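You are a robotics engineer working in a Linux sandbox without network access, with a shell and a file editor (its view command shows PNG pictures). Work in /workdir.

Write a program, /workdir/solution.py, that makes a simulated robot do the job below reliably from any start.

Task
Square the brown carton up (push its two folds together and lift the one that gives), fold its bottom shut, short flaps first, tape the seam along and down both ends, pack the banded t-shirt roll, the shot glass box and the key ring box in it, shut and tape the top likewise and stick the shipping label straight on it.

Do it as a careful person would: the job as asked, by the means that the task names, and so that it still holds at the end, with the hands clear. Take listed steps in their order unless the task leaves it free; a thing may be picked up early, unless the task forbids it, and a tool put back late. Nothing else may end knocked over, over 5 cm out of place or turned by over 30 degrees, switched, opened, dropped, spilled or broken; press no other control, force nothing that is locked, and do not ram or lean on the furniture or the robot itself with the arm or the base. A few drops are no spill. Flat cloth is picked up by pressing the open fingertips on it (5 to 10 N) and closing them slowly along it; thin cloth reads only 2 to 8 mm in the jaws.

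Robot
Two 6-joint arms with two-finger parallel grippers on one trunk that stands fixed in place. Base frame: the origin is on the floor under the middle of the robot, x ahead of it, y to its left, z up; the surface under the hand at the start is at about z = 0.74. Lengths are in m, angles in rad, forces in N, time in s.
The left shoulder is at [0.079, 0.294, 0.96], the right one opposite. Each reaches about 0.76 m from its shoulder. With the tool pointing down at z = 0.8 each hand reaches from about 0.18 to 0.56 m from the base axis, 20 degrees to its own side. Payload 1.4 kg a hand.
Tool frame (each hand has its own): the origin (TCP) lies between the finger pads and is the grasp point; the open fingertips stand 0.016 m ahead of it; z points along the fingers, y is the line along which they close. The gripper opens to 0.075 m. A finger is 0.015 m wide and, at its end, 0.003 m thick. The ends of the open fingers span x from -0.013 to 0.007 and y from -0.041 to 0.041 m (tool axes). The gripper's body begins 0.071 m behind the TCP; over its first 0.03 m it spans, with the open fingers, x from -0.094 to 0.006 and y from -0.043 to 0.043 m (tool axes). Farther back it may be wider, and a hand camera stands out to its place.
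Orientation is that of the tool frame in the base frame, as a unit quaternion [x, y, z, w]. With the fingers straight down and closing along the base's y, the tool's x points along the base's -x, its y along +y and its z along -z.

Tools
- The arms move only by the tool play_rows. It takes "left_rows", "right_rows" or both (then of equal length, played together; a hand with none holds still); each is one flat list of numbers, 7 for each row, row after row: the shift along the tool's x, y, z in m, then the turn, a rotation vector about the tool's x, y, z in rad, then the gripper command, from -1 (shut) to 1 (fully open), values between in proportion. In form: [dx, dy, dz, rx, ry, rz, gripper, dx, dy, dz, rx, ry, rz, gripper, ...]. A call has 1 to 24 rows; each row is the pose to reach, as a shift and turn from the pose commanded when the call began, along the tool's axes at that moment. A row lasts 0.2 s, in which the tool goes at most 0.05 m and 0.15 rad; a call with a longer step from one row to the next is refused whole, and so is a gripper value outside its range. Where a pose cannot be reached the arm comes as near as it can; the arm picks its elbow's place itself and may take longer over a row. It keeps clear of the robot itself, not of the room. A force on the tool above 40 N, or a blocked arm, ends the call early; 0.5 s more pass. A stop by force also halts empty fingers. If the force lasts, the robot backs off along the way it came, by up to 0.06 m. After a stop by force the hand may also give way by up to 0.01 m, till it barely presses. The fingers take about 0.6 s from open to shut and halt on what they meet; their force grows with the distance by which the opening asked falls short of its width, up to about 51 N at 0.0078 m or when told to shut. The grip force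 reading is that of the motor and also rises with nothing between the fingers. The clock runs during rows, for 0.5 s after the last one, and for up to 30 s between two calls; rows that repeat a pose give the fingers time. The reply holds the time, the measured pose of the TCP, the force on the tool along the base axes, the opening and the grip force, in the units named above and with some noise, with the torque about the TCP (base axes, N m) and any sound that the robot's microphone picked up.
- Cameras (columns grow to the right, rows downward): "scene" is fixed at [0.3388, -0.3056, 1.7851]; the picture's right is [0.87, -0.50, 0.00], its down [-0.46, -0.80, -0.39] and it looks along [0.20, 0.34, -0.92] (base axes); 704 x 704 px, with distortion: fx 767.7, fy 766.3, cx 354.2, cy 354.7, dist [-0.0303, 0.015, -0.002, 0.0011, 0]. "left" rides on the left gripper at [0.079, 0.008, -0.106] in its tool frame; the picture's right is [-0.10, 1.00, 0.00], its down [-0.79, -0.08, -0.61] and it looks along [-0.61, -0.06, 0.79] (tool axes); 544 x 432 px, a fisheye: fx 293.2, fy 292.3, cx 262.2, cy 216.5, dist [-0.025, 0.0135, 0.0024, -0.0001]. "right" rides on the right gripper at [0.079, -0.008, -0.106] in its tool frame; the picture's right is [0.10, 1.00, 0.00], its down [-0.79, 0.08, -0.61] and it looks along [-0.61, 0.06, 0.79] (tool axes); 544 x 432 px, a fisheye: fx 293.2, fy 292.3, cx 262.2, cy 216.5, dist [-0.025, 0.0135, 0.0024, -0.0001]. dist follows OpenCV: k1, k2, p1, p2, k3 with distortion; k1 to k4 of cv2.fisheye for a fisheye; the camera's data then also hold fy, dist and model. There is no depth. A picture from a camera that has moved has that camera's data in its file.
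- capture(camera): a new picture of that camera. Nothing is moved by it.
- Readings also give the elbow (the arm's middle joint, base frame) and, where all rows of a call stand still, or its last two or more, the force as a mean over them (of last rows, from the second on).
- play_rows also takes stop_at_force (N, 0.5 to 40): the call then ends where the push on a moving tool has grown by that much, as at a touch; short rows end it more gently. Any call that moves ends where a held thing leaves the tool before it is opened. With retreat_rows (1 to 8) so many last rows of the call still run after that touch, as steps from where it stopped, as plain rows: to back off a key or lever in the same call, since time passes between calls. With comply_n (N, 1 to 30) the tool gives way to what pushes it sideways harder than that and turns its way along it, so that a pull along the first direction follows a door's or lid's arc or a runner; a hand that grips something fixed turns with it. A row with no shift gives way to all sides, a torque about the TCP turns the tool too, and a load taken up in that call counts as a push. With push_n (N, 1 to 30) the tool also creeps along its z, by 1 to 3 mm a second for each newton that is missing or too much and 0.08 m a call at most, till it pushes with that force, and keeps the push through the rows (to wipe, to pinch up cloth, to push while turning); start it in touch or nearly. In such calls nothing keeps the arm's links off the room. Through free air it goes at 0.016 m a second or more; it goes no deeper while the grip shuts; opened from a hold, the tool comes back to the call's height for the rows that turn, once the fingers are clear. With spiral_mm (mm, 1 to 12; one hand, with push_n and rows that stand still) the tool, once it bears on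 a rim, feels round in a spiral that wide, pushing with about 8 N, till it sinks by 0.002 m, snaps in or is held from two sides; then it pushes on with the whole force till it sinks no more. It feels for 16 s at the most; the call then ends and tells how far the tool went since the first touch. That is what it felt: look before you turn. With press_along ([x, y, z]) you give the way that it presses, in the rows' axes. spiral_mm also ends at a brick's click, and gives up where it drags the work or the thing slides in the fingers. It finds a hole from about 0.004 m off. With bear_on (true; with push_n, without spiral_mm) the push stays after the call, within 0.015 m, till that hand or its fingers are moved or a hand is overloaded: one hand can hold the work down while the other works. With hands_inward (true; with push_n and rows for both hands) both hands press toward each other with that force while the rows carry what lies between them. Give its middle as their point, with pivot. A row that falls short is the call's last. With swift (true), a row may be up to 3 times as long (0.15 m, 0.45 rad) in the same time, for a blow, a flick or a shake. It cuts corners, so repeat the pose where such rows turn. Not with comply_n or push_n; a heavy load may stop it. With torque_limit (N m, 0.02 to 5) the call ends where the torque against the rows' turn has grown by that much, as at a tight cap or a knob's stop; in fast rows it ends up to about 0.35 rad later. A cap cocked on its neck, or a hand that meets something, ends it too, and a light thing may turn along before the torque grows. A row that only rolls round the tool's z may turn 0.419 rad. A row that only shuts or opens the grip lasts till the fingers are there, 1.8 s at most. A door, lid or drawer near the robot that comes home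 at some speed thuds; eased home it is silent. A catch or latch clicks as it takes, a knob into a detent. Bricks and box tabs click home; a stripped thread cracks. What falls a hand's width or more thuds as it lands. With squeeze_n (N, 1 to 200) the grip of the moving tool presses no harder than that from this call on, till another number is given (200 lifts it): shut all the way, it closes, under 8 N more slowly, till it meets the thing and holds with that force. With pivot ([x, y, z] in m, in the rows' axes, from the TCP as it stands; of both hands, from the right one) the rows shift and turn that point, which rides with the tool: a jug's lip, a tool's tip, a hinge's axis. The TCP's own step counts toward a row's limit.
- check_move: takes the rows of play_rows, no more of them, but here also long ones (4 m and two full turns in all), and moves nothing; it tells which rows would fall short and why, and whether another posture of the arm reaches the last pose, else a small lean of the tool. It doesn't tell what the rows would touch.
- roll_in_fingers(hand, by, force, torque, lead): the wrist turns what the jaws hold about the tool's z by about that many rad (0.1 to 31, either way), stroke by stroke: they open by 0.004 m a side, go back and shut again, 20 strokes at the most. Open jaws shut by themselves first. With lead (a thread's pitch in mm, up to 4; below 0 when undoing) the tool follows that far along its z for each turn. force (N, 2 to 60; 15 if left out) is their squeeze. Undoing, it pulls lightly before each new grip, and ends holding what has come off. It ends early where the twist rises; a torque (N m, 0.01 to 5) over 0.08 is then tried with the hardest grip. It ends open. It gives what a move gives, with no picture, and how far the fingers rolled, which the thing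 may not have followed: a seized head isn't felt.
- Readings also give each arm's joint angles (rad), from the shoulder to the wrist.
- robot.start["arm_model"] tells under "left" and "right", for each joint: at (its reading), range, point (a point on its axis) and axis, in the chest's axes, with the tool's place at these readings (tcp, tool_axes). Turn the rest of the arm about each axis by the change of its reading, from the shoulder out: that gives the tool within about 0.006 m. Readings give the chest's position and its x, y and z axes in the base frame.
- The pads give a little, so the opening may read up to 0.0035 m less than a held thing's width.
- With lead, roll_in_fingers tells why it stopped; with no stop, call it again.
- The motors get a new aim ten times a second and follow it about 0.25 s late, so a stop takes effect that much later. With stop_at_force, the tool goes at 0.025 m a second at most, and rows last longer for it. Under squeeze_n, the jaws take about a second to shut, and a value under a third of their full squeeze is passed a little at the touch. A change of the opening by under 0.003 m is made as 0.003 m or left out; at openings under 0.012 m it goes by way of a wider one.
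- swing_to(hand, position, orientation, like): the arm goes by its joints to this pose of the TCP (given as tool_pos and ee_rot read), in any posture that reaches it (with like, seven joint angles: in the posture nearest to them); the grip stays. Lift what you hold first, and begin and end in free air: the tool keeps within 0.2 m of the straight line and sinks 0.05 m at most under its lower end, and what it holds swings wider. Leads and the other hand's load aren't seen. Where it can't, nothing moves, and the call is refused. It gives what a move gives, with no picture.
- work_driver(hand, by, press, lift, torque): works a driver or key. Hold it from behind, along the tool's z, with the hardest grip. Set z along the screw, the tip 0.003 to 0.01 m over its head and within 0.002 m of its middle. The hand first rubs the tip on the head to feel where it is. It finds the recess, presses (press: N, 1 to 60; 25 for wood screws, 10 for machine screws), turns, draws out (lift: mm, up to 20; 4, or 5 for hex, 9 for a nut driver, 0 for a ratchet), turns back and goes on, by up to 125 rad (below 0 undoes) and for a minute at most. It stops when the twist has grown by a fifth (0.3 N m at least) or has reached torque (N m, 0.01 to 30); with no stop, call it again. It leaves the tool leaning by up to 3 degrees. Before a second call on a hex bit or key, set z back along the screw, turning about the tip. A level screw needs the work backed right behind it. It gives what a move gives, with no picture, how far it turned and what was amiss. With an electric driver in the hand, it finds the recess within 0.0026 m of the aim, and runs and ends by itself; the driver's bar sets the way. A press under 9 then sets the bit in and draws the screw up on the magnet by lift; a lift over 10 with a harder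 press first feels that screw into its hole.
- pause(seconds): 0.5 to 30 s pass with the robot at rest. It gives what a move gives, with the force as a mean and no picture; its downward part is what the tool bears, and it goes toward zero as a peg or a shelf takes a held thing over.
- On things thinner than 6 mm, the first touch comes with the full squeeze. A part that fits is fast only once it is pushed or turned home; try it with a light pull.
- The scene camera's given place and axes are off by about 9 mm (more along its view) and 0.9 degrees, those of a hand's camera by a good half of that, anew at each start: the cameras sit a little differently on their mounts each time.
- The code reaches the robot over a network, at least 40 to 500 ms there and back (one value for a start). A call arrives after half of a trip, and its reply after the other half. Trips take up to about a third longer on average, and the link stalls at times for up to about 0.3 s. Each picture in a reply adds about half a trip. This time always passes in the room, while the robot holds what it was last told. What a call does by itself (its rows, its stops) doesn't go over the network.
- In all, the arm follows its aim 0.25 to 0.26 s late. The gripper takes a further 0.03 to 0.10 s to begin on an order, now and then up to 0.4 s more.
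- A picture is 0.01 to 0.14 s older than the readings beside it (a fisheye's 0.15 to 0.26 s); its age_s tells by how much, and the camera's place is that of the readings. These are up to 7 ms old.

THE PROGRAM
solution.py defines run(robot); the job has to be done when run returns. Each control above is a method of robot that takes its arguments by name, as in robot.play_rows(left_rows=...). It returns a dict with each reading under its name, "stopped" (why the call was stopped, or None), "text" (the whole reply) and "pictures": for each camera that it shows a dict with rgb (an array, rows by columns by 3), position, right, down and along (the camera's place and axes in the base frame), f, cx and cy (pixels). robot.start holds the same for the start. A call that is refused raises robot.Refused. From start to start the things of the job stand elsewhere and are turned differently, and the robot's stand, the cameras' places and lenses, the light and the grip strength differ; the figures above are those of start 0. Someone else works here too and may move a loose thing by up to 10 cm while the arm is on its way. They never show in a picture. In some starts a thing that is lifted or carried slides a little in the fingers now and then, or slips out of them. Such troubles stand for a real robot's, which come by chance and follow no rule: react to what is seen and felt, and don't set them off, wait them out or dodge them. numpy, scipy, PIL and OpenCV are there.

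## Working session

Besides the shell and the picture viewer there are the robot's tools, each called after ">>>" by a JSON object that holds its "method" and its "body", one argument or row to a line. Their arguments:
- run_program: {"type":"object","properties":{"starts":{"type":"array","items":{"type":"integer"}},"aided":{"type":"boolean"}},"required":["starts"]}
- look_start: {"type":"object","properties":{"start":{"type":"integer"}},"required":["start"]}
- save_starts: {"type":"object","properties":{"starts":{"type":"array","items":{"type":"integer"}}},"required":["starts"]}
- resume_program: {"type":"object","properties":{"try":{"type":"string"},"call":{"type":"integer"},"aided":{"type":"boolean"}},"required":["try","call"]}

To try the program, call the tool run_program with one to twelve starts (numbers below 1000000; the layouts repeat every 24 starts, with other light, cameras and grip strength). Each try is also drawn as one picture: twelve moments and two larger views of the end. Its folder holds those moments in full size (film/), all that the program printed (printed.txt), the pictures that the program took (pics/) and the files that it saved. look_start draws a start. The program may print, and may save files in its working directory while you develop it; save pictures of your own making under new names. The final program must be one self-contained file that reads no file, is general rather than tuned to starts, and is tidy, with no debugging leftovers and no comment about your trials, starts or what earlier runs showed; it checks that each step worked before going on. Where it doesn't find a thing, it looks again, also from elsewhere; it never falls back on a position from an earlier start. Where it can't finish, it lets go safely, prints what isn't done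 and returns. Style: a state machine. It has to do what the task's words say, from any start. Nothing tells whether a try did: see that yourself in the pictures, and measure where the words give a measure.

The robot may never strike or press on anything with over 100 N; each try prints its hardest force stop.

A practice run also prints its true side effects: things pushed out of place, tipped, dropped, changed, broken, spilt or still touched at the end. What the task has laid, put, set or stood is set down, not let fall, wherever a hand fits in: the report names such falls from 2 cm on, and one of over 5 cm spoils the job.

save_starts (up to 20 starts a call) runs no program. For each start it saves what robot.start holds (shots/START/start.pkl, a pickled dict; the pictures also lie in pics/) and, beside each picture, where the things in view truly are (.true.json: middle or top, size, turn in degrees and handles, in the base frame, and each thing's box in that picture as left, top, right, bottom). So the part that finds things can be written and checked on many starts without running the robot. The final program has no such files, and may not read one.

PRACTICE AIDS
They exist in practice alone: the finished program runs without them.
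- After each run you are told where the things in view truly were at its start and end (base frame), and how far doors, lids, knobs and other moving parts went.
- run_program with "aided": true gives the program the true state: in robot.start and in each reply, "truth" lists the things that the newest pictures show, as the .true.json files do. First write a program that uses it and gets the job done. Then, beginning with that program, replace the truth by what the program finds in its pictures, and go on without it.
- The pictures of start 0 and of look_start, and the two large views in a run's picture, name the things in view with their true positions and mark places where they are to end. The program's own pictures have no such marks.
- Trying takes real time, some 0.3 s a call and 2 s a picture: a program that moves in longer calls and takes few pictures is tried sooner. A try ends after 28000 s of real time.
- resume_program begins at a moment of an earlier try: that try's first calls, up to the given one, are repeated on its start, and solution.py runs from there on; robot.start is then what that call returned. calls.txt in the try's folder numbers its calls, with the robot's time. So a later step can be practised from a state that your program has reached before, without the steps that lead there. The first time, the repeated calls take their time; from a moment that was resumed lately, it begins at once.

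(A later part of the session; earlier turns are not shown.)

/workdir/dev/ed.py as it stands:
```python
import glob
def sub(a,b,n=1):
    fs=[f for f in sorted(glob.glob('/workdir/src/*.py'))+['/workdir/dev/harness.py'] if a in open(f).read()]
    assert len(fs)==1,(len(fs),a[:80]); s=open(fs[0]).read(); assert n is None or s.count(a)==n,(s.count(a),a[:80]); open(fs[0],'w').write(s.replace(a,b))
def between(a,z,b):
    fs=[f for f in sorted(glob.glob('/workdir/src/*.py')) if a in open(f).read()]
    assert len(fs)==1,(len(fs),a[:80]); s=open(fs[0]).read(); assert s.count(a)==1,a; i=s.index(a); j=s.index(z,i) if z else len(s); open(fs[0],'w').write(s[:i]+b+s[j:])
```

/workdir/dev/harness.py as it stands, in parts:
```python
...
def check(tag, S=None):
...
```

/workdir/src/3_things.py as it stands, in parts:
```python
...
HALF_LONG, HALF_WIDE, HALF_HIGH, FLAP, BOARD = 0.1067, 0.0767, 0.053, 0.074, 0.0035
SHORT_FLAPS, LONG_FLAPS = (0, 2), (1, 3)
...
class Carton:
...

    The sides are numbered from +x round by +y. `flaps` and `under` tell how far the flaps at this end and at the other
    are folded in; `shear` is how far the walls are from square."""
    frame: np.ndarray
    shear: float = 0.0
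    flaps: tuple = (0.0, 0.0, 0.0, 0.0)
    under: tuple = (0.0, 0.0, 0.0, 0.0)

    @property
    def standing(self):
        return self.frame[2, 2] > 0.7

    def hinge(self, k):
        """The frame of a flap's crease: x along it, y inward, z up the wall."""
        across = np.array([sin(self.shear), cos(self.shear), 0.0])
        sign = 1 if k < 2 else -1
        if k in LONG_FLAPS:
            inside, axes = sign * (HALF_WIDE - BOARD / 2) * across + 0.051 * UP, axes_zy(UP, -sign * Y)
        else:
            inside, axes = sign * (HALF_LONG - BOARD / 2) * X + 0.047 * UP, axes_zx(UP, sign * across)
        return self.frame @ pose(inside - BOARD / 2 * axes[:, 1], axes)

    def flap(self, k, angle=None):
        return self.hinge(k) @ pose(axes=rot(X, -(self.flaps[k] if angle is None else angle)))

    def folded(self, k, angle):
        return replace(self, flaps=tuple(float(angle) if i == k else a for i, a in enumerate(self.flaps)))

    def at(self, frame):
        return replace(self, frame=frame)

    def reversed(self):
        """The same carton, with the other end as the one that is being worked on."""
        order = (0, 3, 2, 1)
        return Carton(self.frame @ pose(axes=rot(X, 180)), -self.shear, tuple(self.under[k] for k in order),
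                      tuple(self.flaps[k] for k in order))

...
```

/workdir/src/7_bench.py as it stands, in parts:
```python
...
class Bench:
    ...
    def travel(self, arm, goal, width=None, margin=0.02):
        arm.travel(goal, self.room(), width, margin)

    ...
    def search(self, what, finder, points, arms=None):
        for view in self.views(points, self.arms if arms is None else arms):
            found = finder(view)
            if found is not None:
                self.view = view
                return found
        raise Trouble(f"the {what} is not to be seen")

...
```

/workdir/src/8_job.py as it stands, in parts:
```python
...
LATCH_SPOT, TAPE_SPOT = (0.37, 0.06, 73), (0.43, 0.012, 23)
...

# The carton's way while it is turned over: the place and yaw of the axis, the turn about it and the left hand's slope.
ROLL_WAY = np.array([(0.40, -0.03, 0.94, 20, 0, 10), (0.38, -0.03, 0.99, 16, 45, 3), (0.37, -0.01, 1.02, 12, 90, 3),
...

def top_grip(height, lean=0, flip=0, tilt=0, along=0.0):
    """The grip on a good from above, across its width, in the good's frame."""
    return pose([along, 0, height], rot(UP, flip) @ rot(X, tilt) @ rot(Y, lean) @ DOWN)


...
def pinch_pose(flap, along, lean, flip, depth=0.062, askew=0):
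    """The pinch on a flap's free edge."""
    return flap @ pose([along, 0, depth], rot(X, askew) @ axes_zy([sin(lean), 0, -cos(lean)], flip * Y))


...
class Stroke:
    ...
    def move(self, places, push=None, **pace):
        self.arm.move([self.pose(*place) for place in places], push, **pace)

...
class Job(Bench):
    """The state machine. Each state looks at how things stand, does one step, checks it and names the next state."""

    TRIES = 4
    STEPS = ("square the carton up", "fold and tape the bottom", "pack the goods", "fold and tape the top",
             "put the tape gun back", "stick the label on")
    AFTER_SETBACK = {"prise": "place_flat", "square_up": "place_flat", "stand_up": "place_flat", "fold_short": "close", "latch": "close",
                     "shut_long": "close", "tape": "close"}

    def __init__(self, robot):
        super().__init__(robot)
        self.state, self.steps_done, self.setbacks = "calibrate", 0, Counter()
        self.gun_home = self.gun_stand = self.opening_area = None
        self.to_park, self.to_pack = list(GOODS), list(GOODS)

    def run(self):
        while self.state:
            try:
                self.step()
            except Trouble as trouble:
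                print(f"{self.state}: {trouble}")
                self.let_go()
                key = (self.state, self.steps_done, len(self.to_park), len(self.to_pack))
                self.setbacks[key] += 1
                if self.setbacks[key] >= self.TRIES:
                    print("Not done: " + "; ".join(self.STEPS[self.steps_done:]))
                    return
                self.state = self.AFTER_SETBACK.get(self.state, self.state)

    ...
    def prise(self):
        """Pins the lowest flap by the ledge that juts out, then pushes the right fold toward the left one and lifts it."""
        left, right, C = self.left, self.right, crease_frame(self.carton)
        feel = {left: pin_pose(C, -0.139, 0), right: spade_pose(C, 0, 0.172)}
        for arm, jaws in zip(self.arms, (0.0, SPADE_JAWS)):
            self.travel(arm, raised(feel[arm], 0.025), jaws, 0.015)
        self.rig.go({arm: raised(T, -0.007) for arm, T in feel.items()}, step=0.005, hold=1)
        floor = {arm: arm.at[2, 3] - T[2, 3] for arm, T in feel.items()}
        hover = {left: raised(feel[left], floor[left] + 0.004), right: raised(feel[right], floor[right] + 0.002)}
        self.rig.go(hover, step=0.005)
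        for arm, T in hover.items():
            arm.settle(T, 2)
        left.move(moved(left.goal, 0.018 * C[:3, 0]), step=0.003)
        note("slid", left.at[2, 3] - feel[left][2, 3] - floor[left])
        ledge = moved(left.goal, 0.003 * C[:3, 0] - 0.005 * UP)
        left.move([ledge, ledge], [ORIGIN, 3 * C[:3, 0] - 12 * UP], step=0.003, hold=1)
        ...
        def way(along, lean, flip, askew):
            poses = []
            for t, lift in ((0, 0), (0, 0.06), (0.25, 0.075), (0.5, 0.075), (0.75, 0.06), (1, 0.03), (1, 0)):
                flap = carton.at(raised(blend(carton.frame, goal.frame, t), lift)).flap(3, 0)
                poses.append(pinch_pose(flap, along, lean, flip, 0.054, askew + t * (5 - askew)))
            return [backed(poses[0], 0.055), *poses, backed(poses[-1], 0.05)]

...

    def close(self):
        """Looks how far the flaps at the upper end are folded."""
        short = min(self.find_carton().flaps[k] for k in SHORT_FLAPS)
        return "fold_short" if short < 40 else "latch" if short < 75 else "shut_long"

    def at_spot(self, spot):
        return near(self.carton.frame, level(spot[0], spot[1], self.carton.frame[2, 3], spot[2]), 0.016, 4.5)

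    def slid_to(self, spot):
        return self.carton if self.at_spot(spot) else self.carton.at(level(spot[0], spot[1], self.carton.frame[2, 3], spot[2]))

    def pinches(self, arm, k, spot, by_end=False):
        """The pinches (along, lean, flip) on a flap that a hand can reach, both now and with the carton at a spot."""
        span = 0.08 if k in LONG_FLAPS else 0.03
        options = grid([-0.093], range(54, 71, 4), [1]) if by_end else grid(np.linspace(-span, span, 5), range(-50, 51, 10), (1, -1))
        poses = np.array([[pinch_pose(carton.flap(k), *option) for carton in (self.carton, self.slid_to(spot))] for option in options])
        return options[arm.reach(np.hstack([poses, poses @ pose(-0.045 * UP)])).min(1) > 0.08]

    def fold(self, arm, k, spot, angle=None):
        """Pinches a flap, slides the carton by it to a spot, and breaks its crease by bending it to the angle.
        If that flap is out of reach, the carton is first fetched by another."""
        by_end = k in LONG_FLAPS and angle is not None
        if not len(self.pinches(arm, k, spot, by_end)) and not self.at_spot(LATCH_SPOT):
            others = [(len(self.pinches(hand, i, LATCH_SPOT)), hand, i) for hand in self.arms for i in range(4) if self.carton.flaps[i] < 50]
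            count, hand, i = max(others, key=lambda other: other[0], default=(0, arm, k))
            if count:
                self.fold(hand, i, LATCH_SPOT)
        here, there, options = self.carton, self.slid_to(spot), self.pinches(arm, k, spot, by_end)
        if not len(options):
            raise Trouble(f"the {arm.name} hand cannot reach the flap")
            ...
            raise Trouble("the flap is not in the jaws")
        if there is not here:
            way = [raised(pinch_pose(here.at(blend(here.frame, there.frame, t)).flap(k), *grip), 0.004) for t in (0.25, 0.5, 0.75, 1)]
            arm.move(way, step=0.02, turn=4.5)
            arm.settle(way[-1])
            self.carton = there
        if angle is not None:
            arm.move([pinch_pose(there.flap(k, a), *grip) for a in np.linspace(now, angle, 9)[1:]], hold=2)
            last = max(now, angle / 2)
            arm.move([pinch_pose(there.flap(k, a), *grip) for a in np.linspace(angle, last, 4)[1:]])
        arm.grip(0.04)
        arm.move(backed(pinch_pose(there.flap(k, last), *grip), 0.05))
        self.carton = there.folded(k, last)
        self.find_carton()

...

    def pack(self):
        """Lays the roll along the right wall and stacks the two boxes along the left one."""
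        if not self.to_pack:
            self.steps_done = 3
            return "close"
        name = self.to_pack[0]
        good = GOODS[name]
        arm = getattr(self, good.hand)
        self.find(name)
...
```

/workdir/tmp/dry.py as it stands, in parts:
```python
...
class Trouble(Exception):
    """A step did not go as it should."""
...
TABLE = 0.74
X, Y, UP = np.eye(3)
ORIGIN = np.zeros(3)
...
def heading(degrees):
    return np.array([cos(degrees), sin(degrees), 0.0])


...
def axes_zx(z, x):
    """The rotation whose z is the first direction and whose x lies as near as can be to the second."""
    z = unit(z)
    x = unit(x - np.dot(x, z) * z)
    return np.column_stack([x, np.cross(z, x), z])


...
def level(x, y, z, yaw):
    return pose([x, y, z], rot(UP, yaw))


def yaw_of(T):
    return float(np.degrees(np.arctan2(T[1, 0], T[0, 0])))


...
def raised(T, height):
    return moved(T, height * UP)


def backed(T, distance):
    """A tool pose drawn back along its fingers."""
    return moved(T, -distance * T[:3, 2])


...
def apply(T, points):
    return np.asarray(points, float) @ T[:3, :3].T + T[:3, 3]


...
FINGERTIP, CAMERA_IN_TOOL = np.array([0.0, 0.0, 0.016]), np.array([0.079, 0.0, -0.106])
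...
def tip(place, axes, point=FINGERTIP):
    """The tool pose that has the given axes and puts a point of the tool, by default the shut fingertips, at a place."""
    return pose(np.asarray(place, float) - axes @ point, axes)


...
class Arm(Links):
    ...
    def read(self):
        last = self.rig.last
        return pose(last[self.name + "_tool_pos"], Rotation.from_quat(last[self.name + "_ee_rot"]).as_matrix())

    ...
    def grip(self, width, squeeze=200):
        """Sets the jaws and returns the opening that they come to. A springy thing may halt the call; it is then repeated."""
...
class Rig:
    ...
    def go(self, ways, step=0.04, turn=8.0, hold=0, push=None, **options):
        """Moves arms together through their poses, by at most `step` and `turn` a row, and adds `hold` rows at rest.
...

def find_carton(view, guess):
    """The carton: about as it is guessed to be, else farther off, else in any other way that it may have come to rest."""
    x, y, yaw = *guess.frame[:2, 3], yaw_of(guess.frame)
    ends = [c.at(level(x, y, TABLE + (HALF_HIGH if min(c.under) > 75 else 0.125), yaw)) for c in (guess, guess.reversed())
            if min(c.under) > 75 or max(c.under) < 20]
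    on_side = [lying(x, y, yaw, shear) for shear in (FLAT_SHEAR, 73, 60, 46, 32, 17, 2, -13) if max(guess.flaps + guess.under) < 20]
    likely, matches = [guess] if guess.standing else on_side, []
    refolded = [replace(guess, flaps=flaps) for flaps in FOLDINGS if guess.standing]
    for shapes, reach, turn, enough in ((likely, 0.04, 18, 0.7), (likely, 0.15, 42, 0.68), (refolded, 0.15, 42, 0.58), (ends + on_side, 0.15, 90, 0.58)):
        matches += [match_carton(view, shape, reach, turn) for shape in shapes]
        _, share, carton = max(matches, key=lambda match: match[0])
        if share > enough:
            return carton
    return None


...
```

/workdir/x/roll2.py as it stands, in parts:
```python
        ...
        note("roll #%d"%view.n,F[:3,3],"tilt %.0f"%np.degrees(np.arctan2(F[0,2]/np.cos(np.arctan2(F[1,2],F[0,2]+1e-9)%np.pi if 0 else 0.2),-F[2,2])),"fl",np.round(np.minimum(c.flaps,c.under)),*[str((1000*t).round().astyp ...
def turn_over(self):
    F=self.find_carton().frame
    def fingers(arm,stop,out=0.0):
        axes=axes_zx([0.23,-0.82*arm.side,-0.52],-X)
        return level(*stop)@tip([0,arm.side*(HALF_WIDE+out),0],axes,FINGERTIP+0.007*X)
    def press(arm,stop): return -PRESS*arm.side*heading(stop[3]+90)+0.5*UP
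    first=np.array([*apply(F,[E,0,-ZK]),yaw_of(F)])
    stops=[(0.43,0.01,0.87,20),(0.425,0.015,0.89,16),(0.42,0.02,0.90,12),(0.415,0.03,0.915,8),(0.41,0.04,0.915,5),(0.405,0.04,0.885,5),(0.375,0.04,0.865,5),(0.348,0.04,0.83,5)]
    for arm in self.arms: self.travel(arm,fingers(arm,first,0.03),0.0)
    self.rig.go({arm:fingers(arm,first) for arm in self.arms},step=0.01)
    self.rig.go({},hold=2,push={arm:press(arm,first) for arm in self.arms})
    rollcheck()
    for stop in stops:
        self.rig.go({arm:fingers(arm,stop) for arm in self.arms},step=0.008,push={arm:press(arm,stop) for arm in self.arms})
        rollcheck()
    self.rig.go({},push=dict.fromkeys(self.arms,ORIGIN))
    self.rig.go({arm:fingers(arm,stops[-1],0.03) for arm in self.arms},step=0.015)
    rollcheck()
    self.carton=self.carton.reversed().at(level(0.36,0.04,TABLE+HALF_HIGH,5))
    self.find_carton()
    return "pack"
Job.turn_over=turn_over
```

```bash
cd /workdir/runs/107_start23; sed -n '/== place_flat/,/== stand_up/p' log.txt | cut -c1-180 | head -60; grep " prise \| square_up " moves.txt | cut -c1-150 | head -24
```

```text
== place_flat #95 t=180
  #96 scene find_carton c [0.515 0.07  0.747] yaw 75.1 up 0.00 shear 88 flaps [ 0. -0.  0.  0.] (0.5s)
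opening room 0.7923 1.3
lags [array([-2.,  1.,  0.]), array([-6.,  2., -0.])]
lags [array([-0., -0.,  0.]), array([-1.,  1., -0.])]
  #105 scene find_carton c [0.473 0.078 0.748] yaw 75.3 up 0.00 shear 87 flaps [ 0.  0. -0. -0.] | off [-4.6 -0.9  1.9] -0.3 shear -1 flaps [ 0.  0. -0. -0.] (0.5s)
opening room 1.3 1.3
== prise #105 t=200
   >> #108 stopped in row 8 (left hand): the force on the tool passed its limit at 40 N (the readings are from after the stop); the commanded
** TROUBLE prise #110 stopped in row 8 (left hand): the force on the tool passed its limit at 40 N (the readings are from after the stop); the commanded pose is now the measured on
== place_flat #116 t=222
  #119 scene find_carton c [0.478 0.075 0.748] yaw 74.2 up 0.00 shear 87 flaps [0. 0. 0. 0.] (0.5s)
opening room 1.1756 1.3
== prise #119 t=230
slid 0.0042
ledge 0.0017 [np.float64(-0.0014340724824708495), np.float64(0.0006780974643639803)] [-0.119  0.109  0.   ]
lag [-0.004 -0.013 -0.018]
  check up #130 c [0.489 0.086 0.784] yaw 73.8 up -0.00 shear 58 flaps [0. 0. 1. 0.] 
  check prised #133 c [0.487 0.076 0.758] yaw 73.9 up -0.00 shear 79 flaps [ 0. -0.  1.  0.] 
== square_up #133 t=262
pin -0.0021
  check over #140 c [0.529 0.195 0.797] yaw 73.0 up -0.00 shear -45 flaps [ 0. -0.  0.  0.] 
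  #144 scene find_carton c [0.503 0.12  0.814] yaw 73.2 up 0.00 shear 20 flaps [-0. -0.  0. -0.] | off [-2.7  0.1  0. ] 0.3 shear -0 flaps [-0. -0.  0. -0.] (0.4s)
** TROUBLE square_up #144 the carton has not stayed square ['square_up:1799']
== place_flat #150 t=301
  #151 scene find_carton c [0.503 0.12  0.814] yaw 73.1 up 0.00 shear 20 flaps [-0. -0.  0. -0.] | off [-2.7 -0.2  0. ] 0.2 shear -0 flaps [-0. -0.  0. -0.] (0.5s)
== square_up #151 t=301
pin -0.0024
  check over #158 c [0.529 0.197 0.796] yaw 73.2 up 0.00 shear -45 flaps [ 0. -0.  0.  0.] 
  #162 scene find_carton c [0.51  0.143 0.818] yaw 73.7 up 0.00 shear 3 flaps [-0. -0.  0. -0.] | off [-3.  -0.2 -0.1] 0.5 shear 1 flaps [-0. -0.  0. -0.] (1.6s)
== stand_up #162 t=334
#106 prise 1745 l 19 at [353 191 781] F [0 1 1] q [ 0.6   0.26  0.    2.53 -0.07  1.74 -1.26] gap 0.0
#107 prise 1745 r 12 at [ 356 -101  797] F [0 0 2] q [ 0.18  0.59  0.    2.31 -0.26  0.74  0.64] gap 0.05
#108 prise 1746 l 8 at [358 190 757] F [0 0 0] q [ 0.6   0.37  0.    2.55 -0.21  1.74 -1.26] gap 0.0
#108 prise 1746 r 8 at [ 352 -101  772] F [ 1  1 -1] q [ 0.18  0.69  0.    2.31 -0.35  0.72  0.65] gap 0.05
#111 prise None l 1 at [358 190 757] F [ 0 -1 -1] q [ 0.6   0.37  0.    2.55 -0.21  1.75 -1.26] gap 0.0
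#112 prise None l 5 at [361 189 759] F [-1  1  0] q [ 0.6   0.37  0.    2.55 -0.22  1.75 -1.26] gap 0.0201
#113 prise None l 4 at [344 193 814] F [ 2 -2 -3] q [ 0.62  0.09  0.    2.56  0.05  1.76 -1.25] gap 0.0201
#114 prise None r 1 at [ 352 -101  772] F [ 0 -1  0] q [ 0.18  0.69  0.    2.31 -0.35  0.72  0.65] gap 0.05
#115 prise None r 5 at [ 352 -101  772] F [-1  0  0] q [ 0.18  0.69  0.    2.31 -0.35  0.72  0.65] gap 0.05
#116 prise None r 4 at [ 345 -138  810] F [ 1  0 -2] q [ 0.07  0.52  0.    2.34 -0.09  0.68  0.5 ] gap 0.05
#120 prise 1745 l 17 at [361 192 781] F [0 2 3] q [ 0.57  0.27  0.    2.52 -0.07  1.72 -1.3 ] gap 0.0
#121 prise 1745 r 12 at [ 357 -100  798] F [-4  1  2] q [ 0.19  0.59  0.    2.31 -0.26  0.75  0.65] gap 0.05
#122 prise 1746 l 8 at [362 192 753] F [-3  0  8] q [ 0.57  0.39  0.    2.53 -0.21  1.72 -1.3 ] gap 0.0
#122 prise 1746 r 8 at [ 355 -100  771] F [-3 -3  6] q [ 0.18  0.7   0.    2.3  -0.36  0.72  0.65] gap 0.05
#123 prise 1749 l 2 at [360 192 757] F [ 2 -2 -5] q [ 0.57  0.37  0.    2.53 -0.18  1.72 -1.3 ] gap 0.0
#123 prise 1749 r 2 at [ 354 -100  774] F [ 1  0 -2] q [ 0.18  0.69  0.    2.3  -0.34  0.72  0.65] gap 0.05
#124 prise 1751 r 1 at [355 -98 773] F [-2  0 -1] q [ 0.19  0.69  0.    2.3  -0.35  0.74  0.65] gap 0.05
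#125 prise 1752 l 6 at [377 187 758] F [-2  1  2] q [ 0.56  0.41  0.    2.46 -0.14  1.72 -1.31] gap 0.0
#126 prise 1755 l 8 at [380 185 755] F [-5  2 18] q [ 0.56  0.43  0.    2.44 -0.15  1.72 -1.32] gap 0.0
#127 prise 1763 r 9 at [364 -68 772] F [-2 -2  1] q [ 0.27  0.72  0.    2.25 -0.39  0.79  0.76] gap 0.05
#128 prise 1764 r 12 at [367 -59 806] F [ 0 -2 -5] q [ 0.31  0.58  0.    2.23 -0.22  0.86  0.8 ] gap 0.0503
#129 prise 1768 r 13 at [373 -36 841] F [ 0 -5 -4] q [ 0.37  0.49  0.    2.15 -0.08  0.91  0.86] gap 0.0503
#131 prise 1770 r 11 at [ 355 -105  782] F [ 2  1 -3] q [ 0.17  0.64  0.    2.31 -0.29  0.74  0.63] gap 0.05
#132 prise 1771 l 9 at [371 190 787] F [ 1 -2 -2] q [ 0.56  0.28  0.    2.47 -0.02  1.73 -1.31] gap 0.0
```

```bash
cd /workdir; cat > tmp/e.py <<'EOF'
exec(open('/workdir/dev/ed.py').read())
between('''# The carton's way while it is turned over''','''def top_grip(''','''# The way (x, y, z, yaw) of the axis that the carton swings about: up till it hangs, then down as it rolls off its far edge.
SWING_WAY = ((0.43, 0.01, 0.87, 20), (0.42, 0.02, 0.90, 12), (0.41, 0.035, 0.915, 4), (0.405, 0.04, 0.885, 0), (0.375, 0.04, 0.865, 0),
             (0.35, 0.04, 0.828, 0))


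''')
between('''    def turn_over(self):''','''    def pack(self):''','''    def turn_over(self):
        """Lifts the carton between two fingertips, low on its long walls, so that its own weight swings it upright."""
        if max(self.find_carton(finder=find_half_shut).flaps) < 45:
            return "pack"
        F = self.carton.frame
        first = (*apply(F, [0.014 + 0.005 * self.setbacks[self.task], 0, -0.038]), yaw_of(F))

        def fingers(arm, stop, out=0.0):
            axes = axes_zx([0.23, -0.82 * arm.side, -0.52], -X)
            return level(*stop) @ tip([0, arm.side * (HALF_WIDE + out), 0], axes, FINGERTIP + 0.007 * X)

        def carry(stops, **pace):
            self.rig.go({arm: [fingers(arm, stop) for stop in stops] for arm in self.arms}, **pace,
                        push={arm: [0.5 * UP - 12 * arm.side * heading(stop[3] + 90) for stop in stops] for arm in self.arms})

        for arm in self.arms:
            self.travel(arm, fingers(arm, first, 0.03), 0.0)
        self.rig.go({arm: fingers(arm, first) for arm in self.arms}, step=0.01)
        carry([first], hold=2)
        carry(SWING_WAY[:3], step=0.005, hold=10)
        check("hanging")
        carry(SWING_WAY[3:], step=0.008)
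        self.rig.go({}, push=dict.fromkeys(self.arms, ORIGIN))
        self.rig.go({arm: fingers(arm, SWING_WAY[-1], 0.03) for arm in self.arms}, step=0.015)
        self.carton = self.carton.reversed().at(level(0.36, 0.04, TABLE + HALF_HIGH, 5))
        if max(self.find_carton(finder=find_half_shut).flaps) > 45:
            raise Trouble("the carton has not come over")
        return "pack"

''')
sub('''def find_carton(view, guess):
    """The carton: about''','''def find_half_shut(view, guess):
    """The carton with one end taped and the other open, whichever is up."""
    carton = find_carton(view, guess)
    return carton if carton and (max(carton.flaps) < 45 or min(carton.flaps) > 75) else None


def find_carton(view, guess):
    """The carton: about''')
sub('''                key = (self.state, self.steps_done, len(self.to_park), len(self.to_pack))
                self.setbacks[key] += 1
                if self.setbacks[key] >= self.TRIES:''','''                self.setbacks[self.task] += 1
                if self.setbacks[self.task] >= self.TRIES:''')
sub('''    def run(self):
        while self.state:''','''    @property
    def task(self):
        return self.state, self.steps_done, len(self.to_park), len(self.to_pack)

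    def run(self):
        while self.state:''')
sub('''        self.rig.go({arm: raised(T, -0.007) for arm, T in feel.items()}, step=0.005, hold=1)
''','''        self.rig.go({arm: raised(T, -0.007) for arm, T in feel.items()}, step=0.003, hold=1)
''')
between('''    def close(self):''','''    def at_spot(''','''    def close(self):
        """Looks how far the flaps at the upper end are folded."""
        flaps = self.find_carton().flaps
        short, long = min(flaps[k] for k in SHORT_FLAPS), max(flaps[k] for k in LONG_FLAPS)
        return "shut_long" if short > 75 else "open_long" if long > 7 else "latch" if short > 40 else "fold_short"

    def open_long(self):
        """Bends a long flap back out that leans into the short flaps' way."""
        k = max(LONG_FLAPS, key=lambda k: self.carton.flaps[k])
        was = self.carton.flaps[k]
        self.fold(max(self.arms, key=lambda arm: len(self.pinches(arm, k, LATCH_SPOT))), k, LATCH_SPOT, -20 - 0.4 * was)
        if self.carton.flaps[k] > max(was - 5, 7):
            raise Trouble("a long flap does not stay open")
        return "close"

''')
sub('''by_end = k in LONG_FLAPS and angle is not None''','''by_end = k in LONG_FLAPS and (angle or 0) > 0''')
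sub('''            last = max(now, angle / 2)
''','''            last = max(now, angle / 2) if angle > 0 else angle / 4
''')
sub('''"fold_short": "close", "latch": "close",
                     "shut_long": "close",''','''"open_long": "close", "fold_short": "close",
                     "latch": "close", "shut_long": "close",''')
EOF
python3 tmp/e.py; dev/build 107:256:365 'STOP_AT="tape"' MAX_TROUBLES=2; ls runs/107_start256/ck_0365*
```

```text
resume 107_start256 call 365 ck_0365_pack.pkl
runs/107_start256/ck_0365_close.pkl
runs/107_start256/ck_0365_pack.pkl
```

>>> {"method": "resume_program", "body": {
  "try": "107_start256",
  "call": 365,
  "aided": true
}}

```text
start 256: the program ran to its end; ended at 938 s after 96 calls; force stops 0; side effects: carton back top is still touched; carton front top is still touched; picture: runs/111_start256/film.png
truly, at the start (base frame, m): brown carton middle [0.514, 0.093, 0.742], turned -86.0 degrees; banded t-shirt roll middle [0.351, 0.254, 0.76], turned -142.0 degrees; brown carton inside top [0.47, 0.09, 0.818], turned -86.0 degrees; shot glass box middle [0.503, -0.232, 0.762], turned -102.0 degrees; key ring box middle [0.281, -0.107, 0.753], turned -89.0 degrees; shipping label middle [0.648, -0.232, 0.815], turned -63.0 degrees; brown carton left bottom flap middle [0.427, 0.117, 0.748], turned to 0.0 degrees (shut 90.0, open 0.0); brown carton front bottom flap middle [0.426, 0.087, 0.742], turned to 0.0 degrees (shut 90.0, open 0.0); brown carton back bottom flap middle [0.436, -0.063, 0.751], turned to 0.0 degrees (shut 90.0, open 0.0); brown carton left wall middle [0.512, 0.123, 0.748], turned to 2.0 degrees (shut 90.0, open 0.0); silicone wrap middle [0.422, -0.365, 0.772], turned -90.0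 degrees; brown carton back wall middle [0.525, -0.056, 0.751], turned to 178.0 degrees (shut 90.0, open 0.0); brown carton left top flap middle [0.597, 0.129, 0.748], turned to 0.0 degrees (shut 90.0, open 0.0); silicone wrap middle [0.505, -0.365, 0.772], turned -90.0 degrees; brown carton front top flap middle [0.603, 0.1, 0.742], turned to 0.0 degrees (shut 90.0, open 0.0); silicone wrap middle [0.422, -0.448, 0.772], turned -90.0 degrees
truly, at the end (base frame, m): brown carton middle [0.395, 0.085, 0.792], turned 24.0 degrees; banded t-shirt roll middle [0.449, -0.022, 0.767], turned -158.0 degrees; brown carton inside top [0.426, 0.014, 0.748], turned 24.0 degrees; shot glass box middle [0.416, 0.045, 0.77], turned -155.0 degrees; key ring box middle [0.414, 0.031, 0.805], turned -151.0 degrees; shipping label middle [0.648, -0.232, 0.815], turned -63.0 degrees; brown carton back top flap middle [0.442, -0.021, 0.843], turned to 90.3 degrees (shut 90.0, open 0.0); brown carton right top flap middle [0.489, 0.042, 0.839], turned to 90.0 degrees (shut 90.0, open 0.0); brown carton front top flap middle [0.41, 0.05, 0.843], turned to 90.3 degrees (shut 90.0, open 0.0); brown carton left top flap middle [0.363, -0.013, 0.839], turned to 90.0 degrees (shut 90.0, open 0.0); brown carton back wall middle [0.458, -0.056, 0.792], turned to 90.3 degrees (shut 90.0, open 0.0); brown carton right wall middle [0.524, 0.058, 0.792], turned to 89.6 degrees (shut 90.0, open 0.0); brown carton back bottom flap middle [0.442, -0.021, 0.742], turned to 90.0 degrees (shut 90.0, open 0.0); brown carton front bottom flap middle [0.41, 0.05, 0.742], turned to 90.0 degrees (shut 90.0, open 0.0); brown carton left bottom flap middle [0.363, -0.013, 0.745], turned to 89.7 degrees (shut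 90.0, open 0.0); brown carton left wall middle [0.329, -0.029, 0.792], turned to 89.6 degrees (shut 90.0, open 0.0)
truly, parts that move: brown carton left bottom flap turns from 90 (shut) to 0 (open) degrees: 0 at the start, 0 to 100 on the way, 89.7 at the end; brown carton front bottom flap turns from 90 (shut) to 0 (open) degrees: 0 at the start, -6.9 to 90.3 on the way, 90 at the end; brown carton back bottom flap turns from 90 (shut) to 0 (open) degrees: 0 at the start, -6.6 to 90.3 on the way, 90 at the end; brown carton left wall turns from 90 (shut) to 0 (open) degrees: 2 at the start, 2 to 135 on the way, 89.6 at the end; brown carton back wall turns from 90 (shut) to 0 (open) degrees: 178 at the start, 45 to 178 on the way, 90.3 at the end; brown carton left top flap turns from 90 (shut) to 0 (open) degrees: 0 at the start, -4.5 to 95 on the way, 90 at the end; brown carton front top flap turns from 90 (shut) to 0 (open) degrees: 0 at the start, -15.8 to 90.3 on the way, 90.3 at the end; brown carton back top flap turns from 90 (shut) to 0 (open) degrees: 0 at the start, -1.2 to 90.3 on the way, 90.3 at the end
```

```bash
cd /workdir; cut -c1-200 runs/111_start256/log.txt
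```

```text
== pack #365 t=732
== close #365 t=732
  #368 scene find_carton c [0.339 0.042 0.793] yaw 7.7 up 1.00 shear -1 flaps [ 5. 11. -2. -0.] | off [-1.5  1.1  1. ] 0.5 shear -1 flaps [ 0. -1. -2. -1.] (2.1s)
== open_long #368 t=737
fold right 1 [  0. -20.  -1.]
  #381 scene find_carton c [0.374 0.068 0.793] yaw 72.0 up 1.00 shear 0 flaps [ 5. -1. -4. -0.] | off [-3.   4.3  1. ] 0.3 shear 1 flaps [ 5.  5. -4.  0.] (2.4s)
== close #381 t=764
  #382 scene find_carton c [0.374 0.068 0.793] yaw 72.0 up 1.00 shear 0 flaps [ 5. -1. -4. -0.] | off [-3.   4.5  1. ] 0.4 shear 1 flaps [ 5. -0. -4. -0.] (2.4s)
== fold_short #382 t=764
fold left 0 [  0.03 -10.    -1.  ]
  #391 scene find_carton c [0.373 0.067 0.793] yaw 72.1 up 1.00 shear 0 flaps [33. -0. -4. -0.] | off [-3.1  3.6  1. ] 0.3 shear 1 flaps [10.  0. -4.  0.] (2.3s)
fold left 2 [-0.015 10.     1.   ]
  #400 scene find_carton c [0.375 0.069 0.793] yaw 71.3 up 1.00 shear 0 flaps [35. -1. 20. -0.] | off [-3.4  3.7  1. ] 0.4 shear 0 flaps [12. -0. -2.  0.] (2.2s)
  check swept #404 c [0.379 0.065 0.792] yaw 70.8 up 1.00 shear -0 flaps [100.  -2.  95.   1.] 
  #407 scene find_carton c [0.375 0.064 0.793] yaw 71.4 up 1.00 shear 1 flaps [47. -2. 49.  0.] | off [-3.8 -0.6  0.7] 0.6 shear 1 flaps [-4. -0.  0. -0.] (2.6s)
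  #408 scene find_carton c [0.375 0.064 0.793] yaw 71.4 up 1.00 shear 1 flaps [45. -2. 49.  0.] | off [-3.8 -0.8  0.7] 0.6 shear 1 flaps [-6. -0.  0. -0.] (2.3s)
== latch #408 t=824
lean 74
  check skid #412 c [0.382 0.076 0.792] yaw 70.6 up 1.00 shear -0 flaps [93. -2. 85.  1.] 
  check bent #417 c [0.381 0.079 0.793] yaw 71.5 up 1.00 shear -0 flaps [93. 67. 88.  1.] 
  check finger #421 c [0.38  0.079 0.792] yaw 71.5 up 1.00 shear -0 flaps [88. 69. 88.  1.] 
  check pressed #425 c [0.38  0.079 0.792] yaw 71.4 up 1.00 shear -0 flaps [90. 90. 90.  1.] 
  #428 scene find_carton c [0.376 0.081 0.793] yaw 72.4 up 1.00 shear -0 flaps [83. 44. 87.  0.] | off [-3.7  1.8  0.7] 1.0 shear -0 flaps [-3.  1.  1. -1.] (1.5s)
  #429 scene find_carton c [0.376 0.08  0.793] yaw 72.4 up 1.00 shear -0 flaps [83. 44. 87.  0.] | off [-3.8  1.3  0.7] 1.0 shear -0 flaps [-3.  1.  1. -1.] (1.4s)
== shut_long #429 t=865
  #430 scene find_thing tape gun [0.517 0.268 0.769] yaw 68.6 (0.6s)
  #431 scene find_carton c [0.376 0.08  0.793] yaw 72.5 up 1.00 shear -1 flaps [83. 44. 87.  0.] | off [-3.8  1.1  0.7] 1.0 shear -0 flaps [-3.  1.  1. -0.] (1.2s)
fold right 3 [ 0. 30.  1.]
  #441 scene find_carton c [0.423 0.012 0.793] yaw 24.2 up 1.00 shear 0 flaps [87. 44. 88. -1.] | off [-3.3  0.1  0.6] 0.7 shear 1 flaps [ 1.  2.  2. -2.] (1.2s)
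fold right 3 [-0.093 70.     1.   ]
  #451 scene find_carton c [0.423 0.014 0.793] yaw 24.5 up 1.00 shear 0 flaps [86. 46. 87. 32.] | off [-2.9 -0.6  0.6] 0.4 shear 1 flaps [0. 4. 1. 1.] (1.3s)
  check shut #457 c [0.426 0.014 0.792] yaw 24.0 up 1.00 shear -0 flaps [90. 90. 90. 89.] 
  #461 scene find_held_shut c [0.423 0.016 0.793] yaw 24.4 up 1.00 shear -0 flaps [90. 90. 90. 90.] | off [-3.9  1.4  0.7] 0.5 shear 0 flaps [ 0. -0.  0. -0.] (0.1s)
held [-0.025  0.016] [-0.007 -0.006]
== END tape #461 t=938
```

```bash
cd /workdir; cat > tmp/t.py <<'EOF'
import glob,re
import numpy as np
rows=[]
for f in sorted(glob.glob('/workdir/runs/10[37]_*/log.txt')+glob.glob('/workdir/runs/08[67]_*/log.txt')):
    st=''
    for l in open(f):
        if l.startswith('== '): st=l.split()[1]
        m=re.search(r'find_carton .*?flaps \[(.*?)\] \| off .* flaps \[(.*?)\]',l)
        if m and st=='close':
            a,o=[np.array(x.split(),float) for x in m.groups()]
            if a[[0,2]].min()<30: rows.append((f.split('/')[-2],a[1],a[3],o[1],o[3]))
A=np.array([r[1:] for r in rows]); print(len(A)); print(np.percentile(A,[0,5,50,95,100],axis=0)); print([r for r in rows if max(r[1:3])>4])
EOF
python3 tmp/t.py
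```

```text
145
[[ -4.   -7.  -52.  -43. ]
 [ -2.   -4.8  -2.   -3. ]
 [  0.    0.    0.    0. ]
 [  8.8   9.4   4.    8. ]
 [ 11.   15.    8.   17. ]]
[('086_start3', np.float64(-2.0), np.float64(10.0), np.float64(0.0), np.float64(11.0)), ('086_start3', np.float64(-2.0), np.float64(10.0), np.float64(0.0), np.float64(11.0)), ('086_start7', np.float64(5.0), np.float64(-4.0), np.float64(0.0), np.float64(-0.0)), ('087_start1', np.float64(-2.0), np.float64(7.0), np.float64(-52.0), np.float64(-43.0)), ('087_start12', np.float64(6.0), np.float64(-3.0), np.float64(6.0), np.float64(-0.0)), ('087_start12', np.float64(6.0), np.float64(-3.0), np.float64(6.0), np.float64(0.0)), ('087_start13', np.float64(8.0), np.float64(-4.0), np.float64(8.0), np.float64(-3.0)), ('087_start13', np.float64(8.0), np.float64(-4.0), np.float64(8.0), np.float64(-3.0)), ('087_start17', np.float64(-3.0), np.float64(14.0), np.float64(-3.0), np.float64(16.0)), ('087_start17', np.float64(-3.0), np.float64(14.0), np.float64(-3.0), np.float64(16.0)), ('087_start4', np.float64(8.0), np.float64(-3.0), np.float64(8.0), np.float64(-2.0)), ('087_start4', np.float64(8.0), np.float64(-4.0), np.float64(8.0), np.float64(-2.0)), ('087_start6', np.float64(-4.0), np.float64(15.0), np.float64(-4.0), np.float64(17.0)), ('087_start6', np.float64(-4.0), np.float64(15.0), np.float64(-4.0), np.float64(17.0)), ('103_start16', np.float64(-2.0), np.float64(5.0), np.float64(-2.0), np.float64(0.0)), ('103_start16', np.float64(-2.0), np.float64(5.0), np.float64(-2.0), np.float64(0.0)), ('103_start21', np.float64(-1.0), np.float64(10.0), np.float64(-1.0), np.float64(9.0)), ('103_start21', np.float64(-1.0), np.float64(10.0), np.float64(-1.0), np.float64(9.0)), ('103_start7', np.float64(5.0), np.float64(-4.0), np.float64(4.0), np.float64(-0.0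)), ('103_start7', np.float64(5.0), np.float64(-4.0), np.float64(5.0), np.float64(-0.0)), ('107_start256', np.float64(11.0), np.float64(-0.0), np.float64(-1.0), np.float64(-1.0)), ('107_start256', np.float64(11.0), np.float64(-0.0), np.float64(-0.0), np.float64(-1.0)), ('107_start256', np.float64(9.0), np.float64(1.0), np.float64(0.0), np.float64(0.0)), ('107_start256', np.float64(9.0), np.float64(1.0), np.float64(0.0), np.float64(0.0)), ('107_start256', np.float64(9.0), np.float64(-0.0), np.float64(-0.0), np.float64(-1.0)), ('107_start256', np.float64(9.0), np.float64(-0.0), np.float64(-0.0), np.float64(-1.0)), ('107_start256', np.float64(9.0), np.float64(-0.0), np.float64(0.0), np.float64(0.0)), ('107_start256', np.float64(9.0), np.float64(-0.0), np.float64(0.0), np.float64(0.0))]
```

```bash
cd /workdir; cat > tmp/e.py <<'EOF'
exec(open('/workdir/dev/ed.py').read())
between('''    def close(self):''','''    def at_spot(''','''    def close(self):
        """Looks how far the flaps at the upper end are folded."""
        short = min(self.find_carton().flaps[k] for k in SHORT_FLAPS)
        return "fold_short" if short < 40 else "latch" if short < 75 else "shut_long"

    def open_long(self):
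        """After a setback: bends the long flaps back out if they lean into the short flaps' way."""
        flaps = self.find_carton().flaps
        for k in LONG_FLAPS:
            if flaps[k] > 4 and min(flaps[i] for i in SHORT_FLAPS) < 75:
                self.fold(max(self.arms, key=lambda arm: len(self.pinches(arm, k, LATCH_SPOT))), k, LATCH_SPOT, -20 - 0.4 * flaps[k])
        return "close"

''')
sub('''"open_long": "close", "fold_short": "close",
                     "latch": "close", "shut_long": "close",''','''"fold_short": "open_long", "latch": "open_long",
                     "open_long": "close", "shut_long": "close",''')
sub('''            last = max(now, angle / 2) if angle > 0 else angle / 4
            arm.move([pinch_pose(there.flap(k, a), *grip) for a in np.linspace(angle, last, 4)[1:]])
        arm.grip(0.04)
        arm.move(backed(pinch_pose(there.flap(k, last), *grip), 0.05))
        self.carton = there.folded(k, last)
''','''            blocked = arm.opening > 0.014
            last = now if blocked else max(now, angle / 2) if angle > 0 else angle / 4
            arm.move([pinch_pose(there.flap(k, a), *grip) for a in np.linspace(angle, last, 4)[1:]])
            if blocked:
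                raise Trouble("the flap does not give")
        arm.grip(0.04)
        arm.move(backed(pinch_pose(there.flap(k, last), *grip), 0.05))
        self.carton = there.folded(k, last)
''')
EOF
python3 tmp/e.py; for r in runs/10[37]_*; do grep -h " fold_short \| shut_long " $r/moves.txt | awk '{for(i=1;i<=NF;i++) if($i=="gap") g=$(i+1); if($5==10 && g<0.035 && g>0.001) printf "%s ",g}'; done; echo; dev/dryall 0 1 2 4 5 6 7 8 9 10 11 12
```

```text
0.0027 0.0027 0.0027 0.0027 0.0026 0.0026 0.0026 0.0026 0.0026 0.0026 0.0026 0.0024 0.0026 0.0026 0.0026 0.0026 0.0026 0.0026 0.0026 0.0027 0.0027 0.0027 0.0027 0.0027 0.0027 0.0026 0.0026 0.0026 0.0026 0.0025 0.0027 0.0025 0.0025 0.0026 0.0026 0.0026 0.0026 0.0026 0.0026 0.0026 0.0024 0.0026 0.0026 0.0026 0.0026 0.0027 0.0027 0.0027 0.0027 0.0025 0.0028 0.0028 0.0025 0.0025 0.0027 0.0026 0.0026 0.0026 0.0026 0.0027 0.0026 0.0026 0.0026 0.0026 0.0026 0.0027 0.0027 0.0027 0.0027 0.0026 0.0026 0.0242 0.0251 0.0224 0.0257 0.024 0.0253 0.0227 0.0253 0.0026 0.0027 0.0026 0.0026 
start 0 [0. 0.]
    !!CLUTTER park 1685:pick_up right -0.007
    !!CLUTTER park 1685:grip<pick_up right -0.007
start 1 [0.   0.05]
    !!HIT park 1685:pick_up right label -0.006
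    !!HIT park 1685:grip<pick_up right label -0.002
start 2 [-0.05 -0.05]
start 4 [0. 0.]
start 5 [-0.05  0.05]
    !!CLUTTER park 1685:pick_up right -0.013
    !!CLUTTER park 1685:grip<pick_up right -0.013
start 6 [-0.05  0.05]
start 7 [-0.05 -0.1 ]
    !!HIT square_up 1808:travel<travel right label -0.008
    !!HIT square_up 1812: right label -0.008
    !!HIT square_up 1813: right label -0.012
start 8 [-0.05  0.  ]
    !!HIT park 1685:pick_up right label -0.001
start 9 [-0.05 -0.05]
start 10 [ 0.  -0.1]
start 11 [-0.05 -0.05]
start 12 [ 0.   -0.15]
```

```bash
cd /workdir
dev/build MAX_TROUBLES=6
```

```text
(no output)
```

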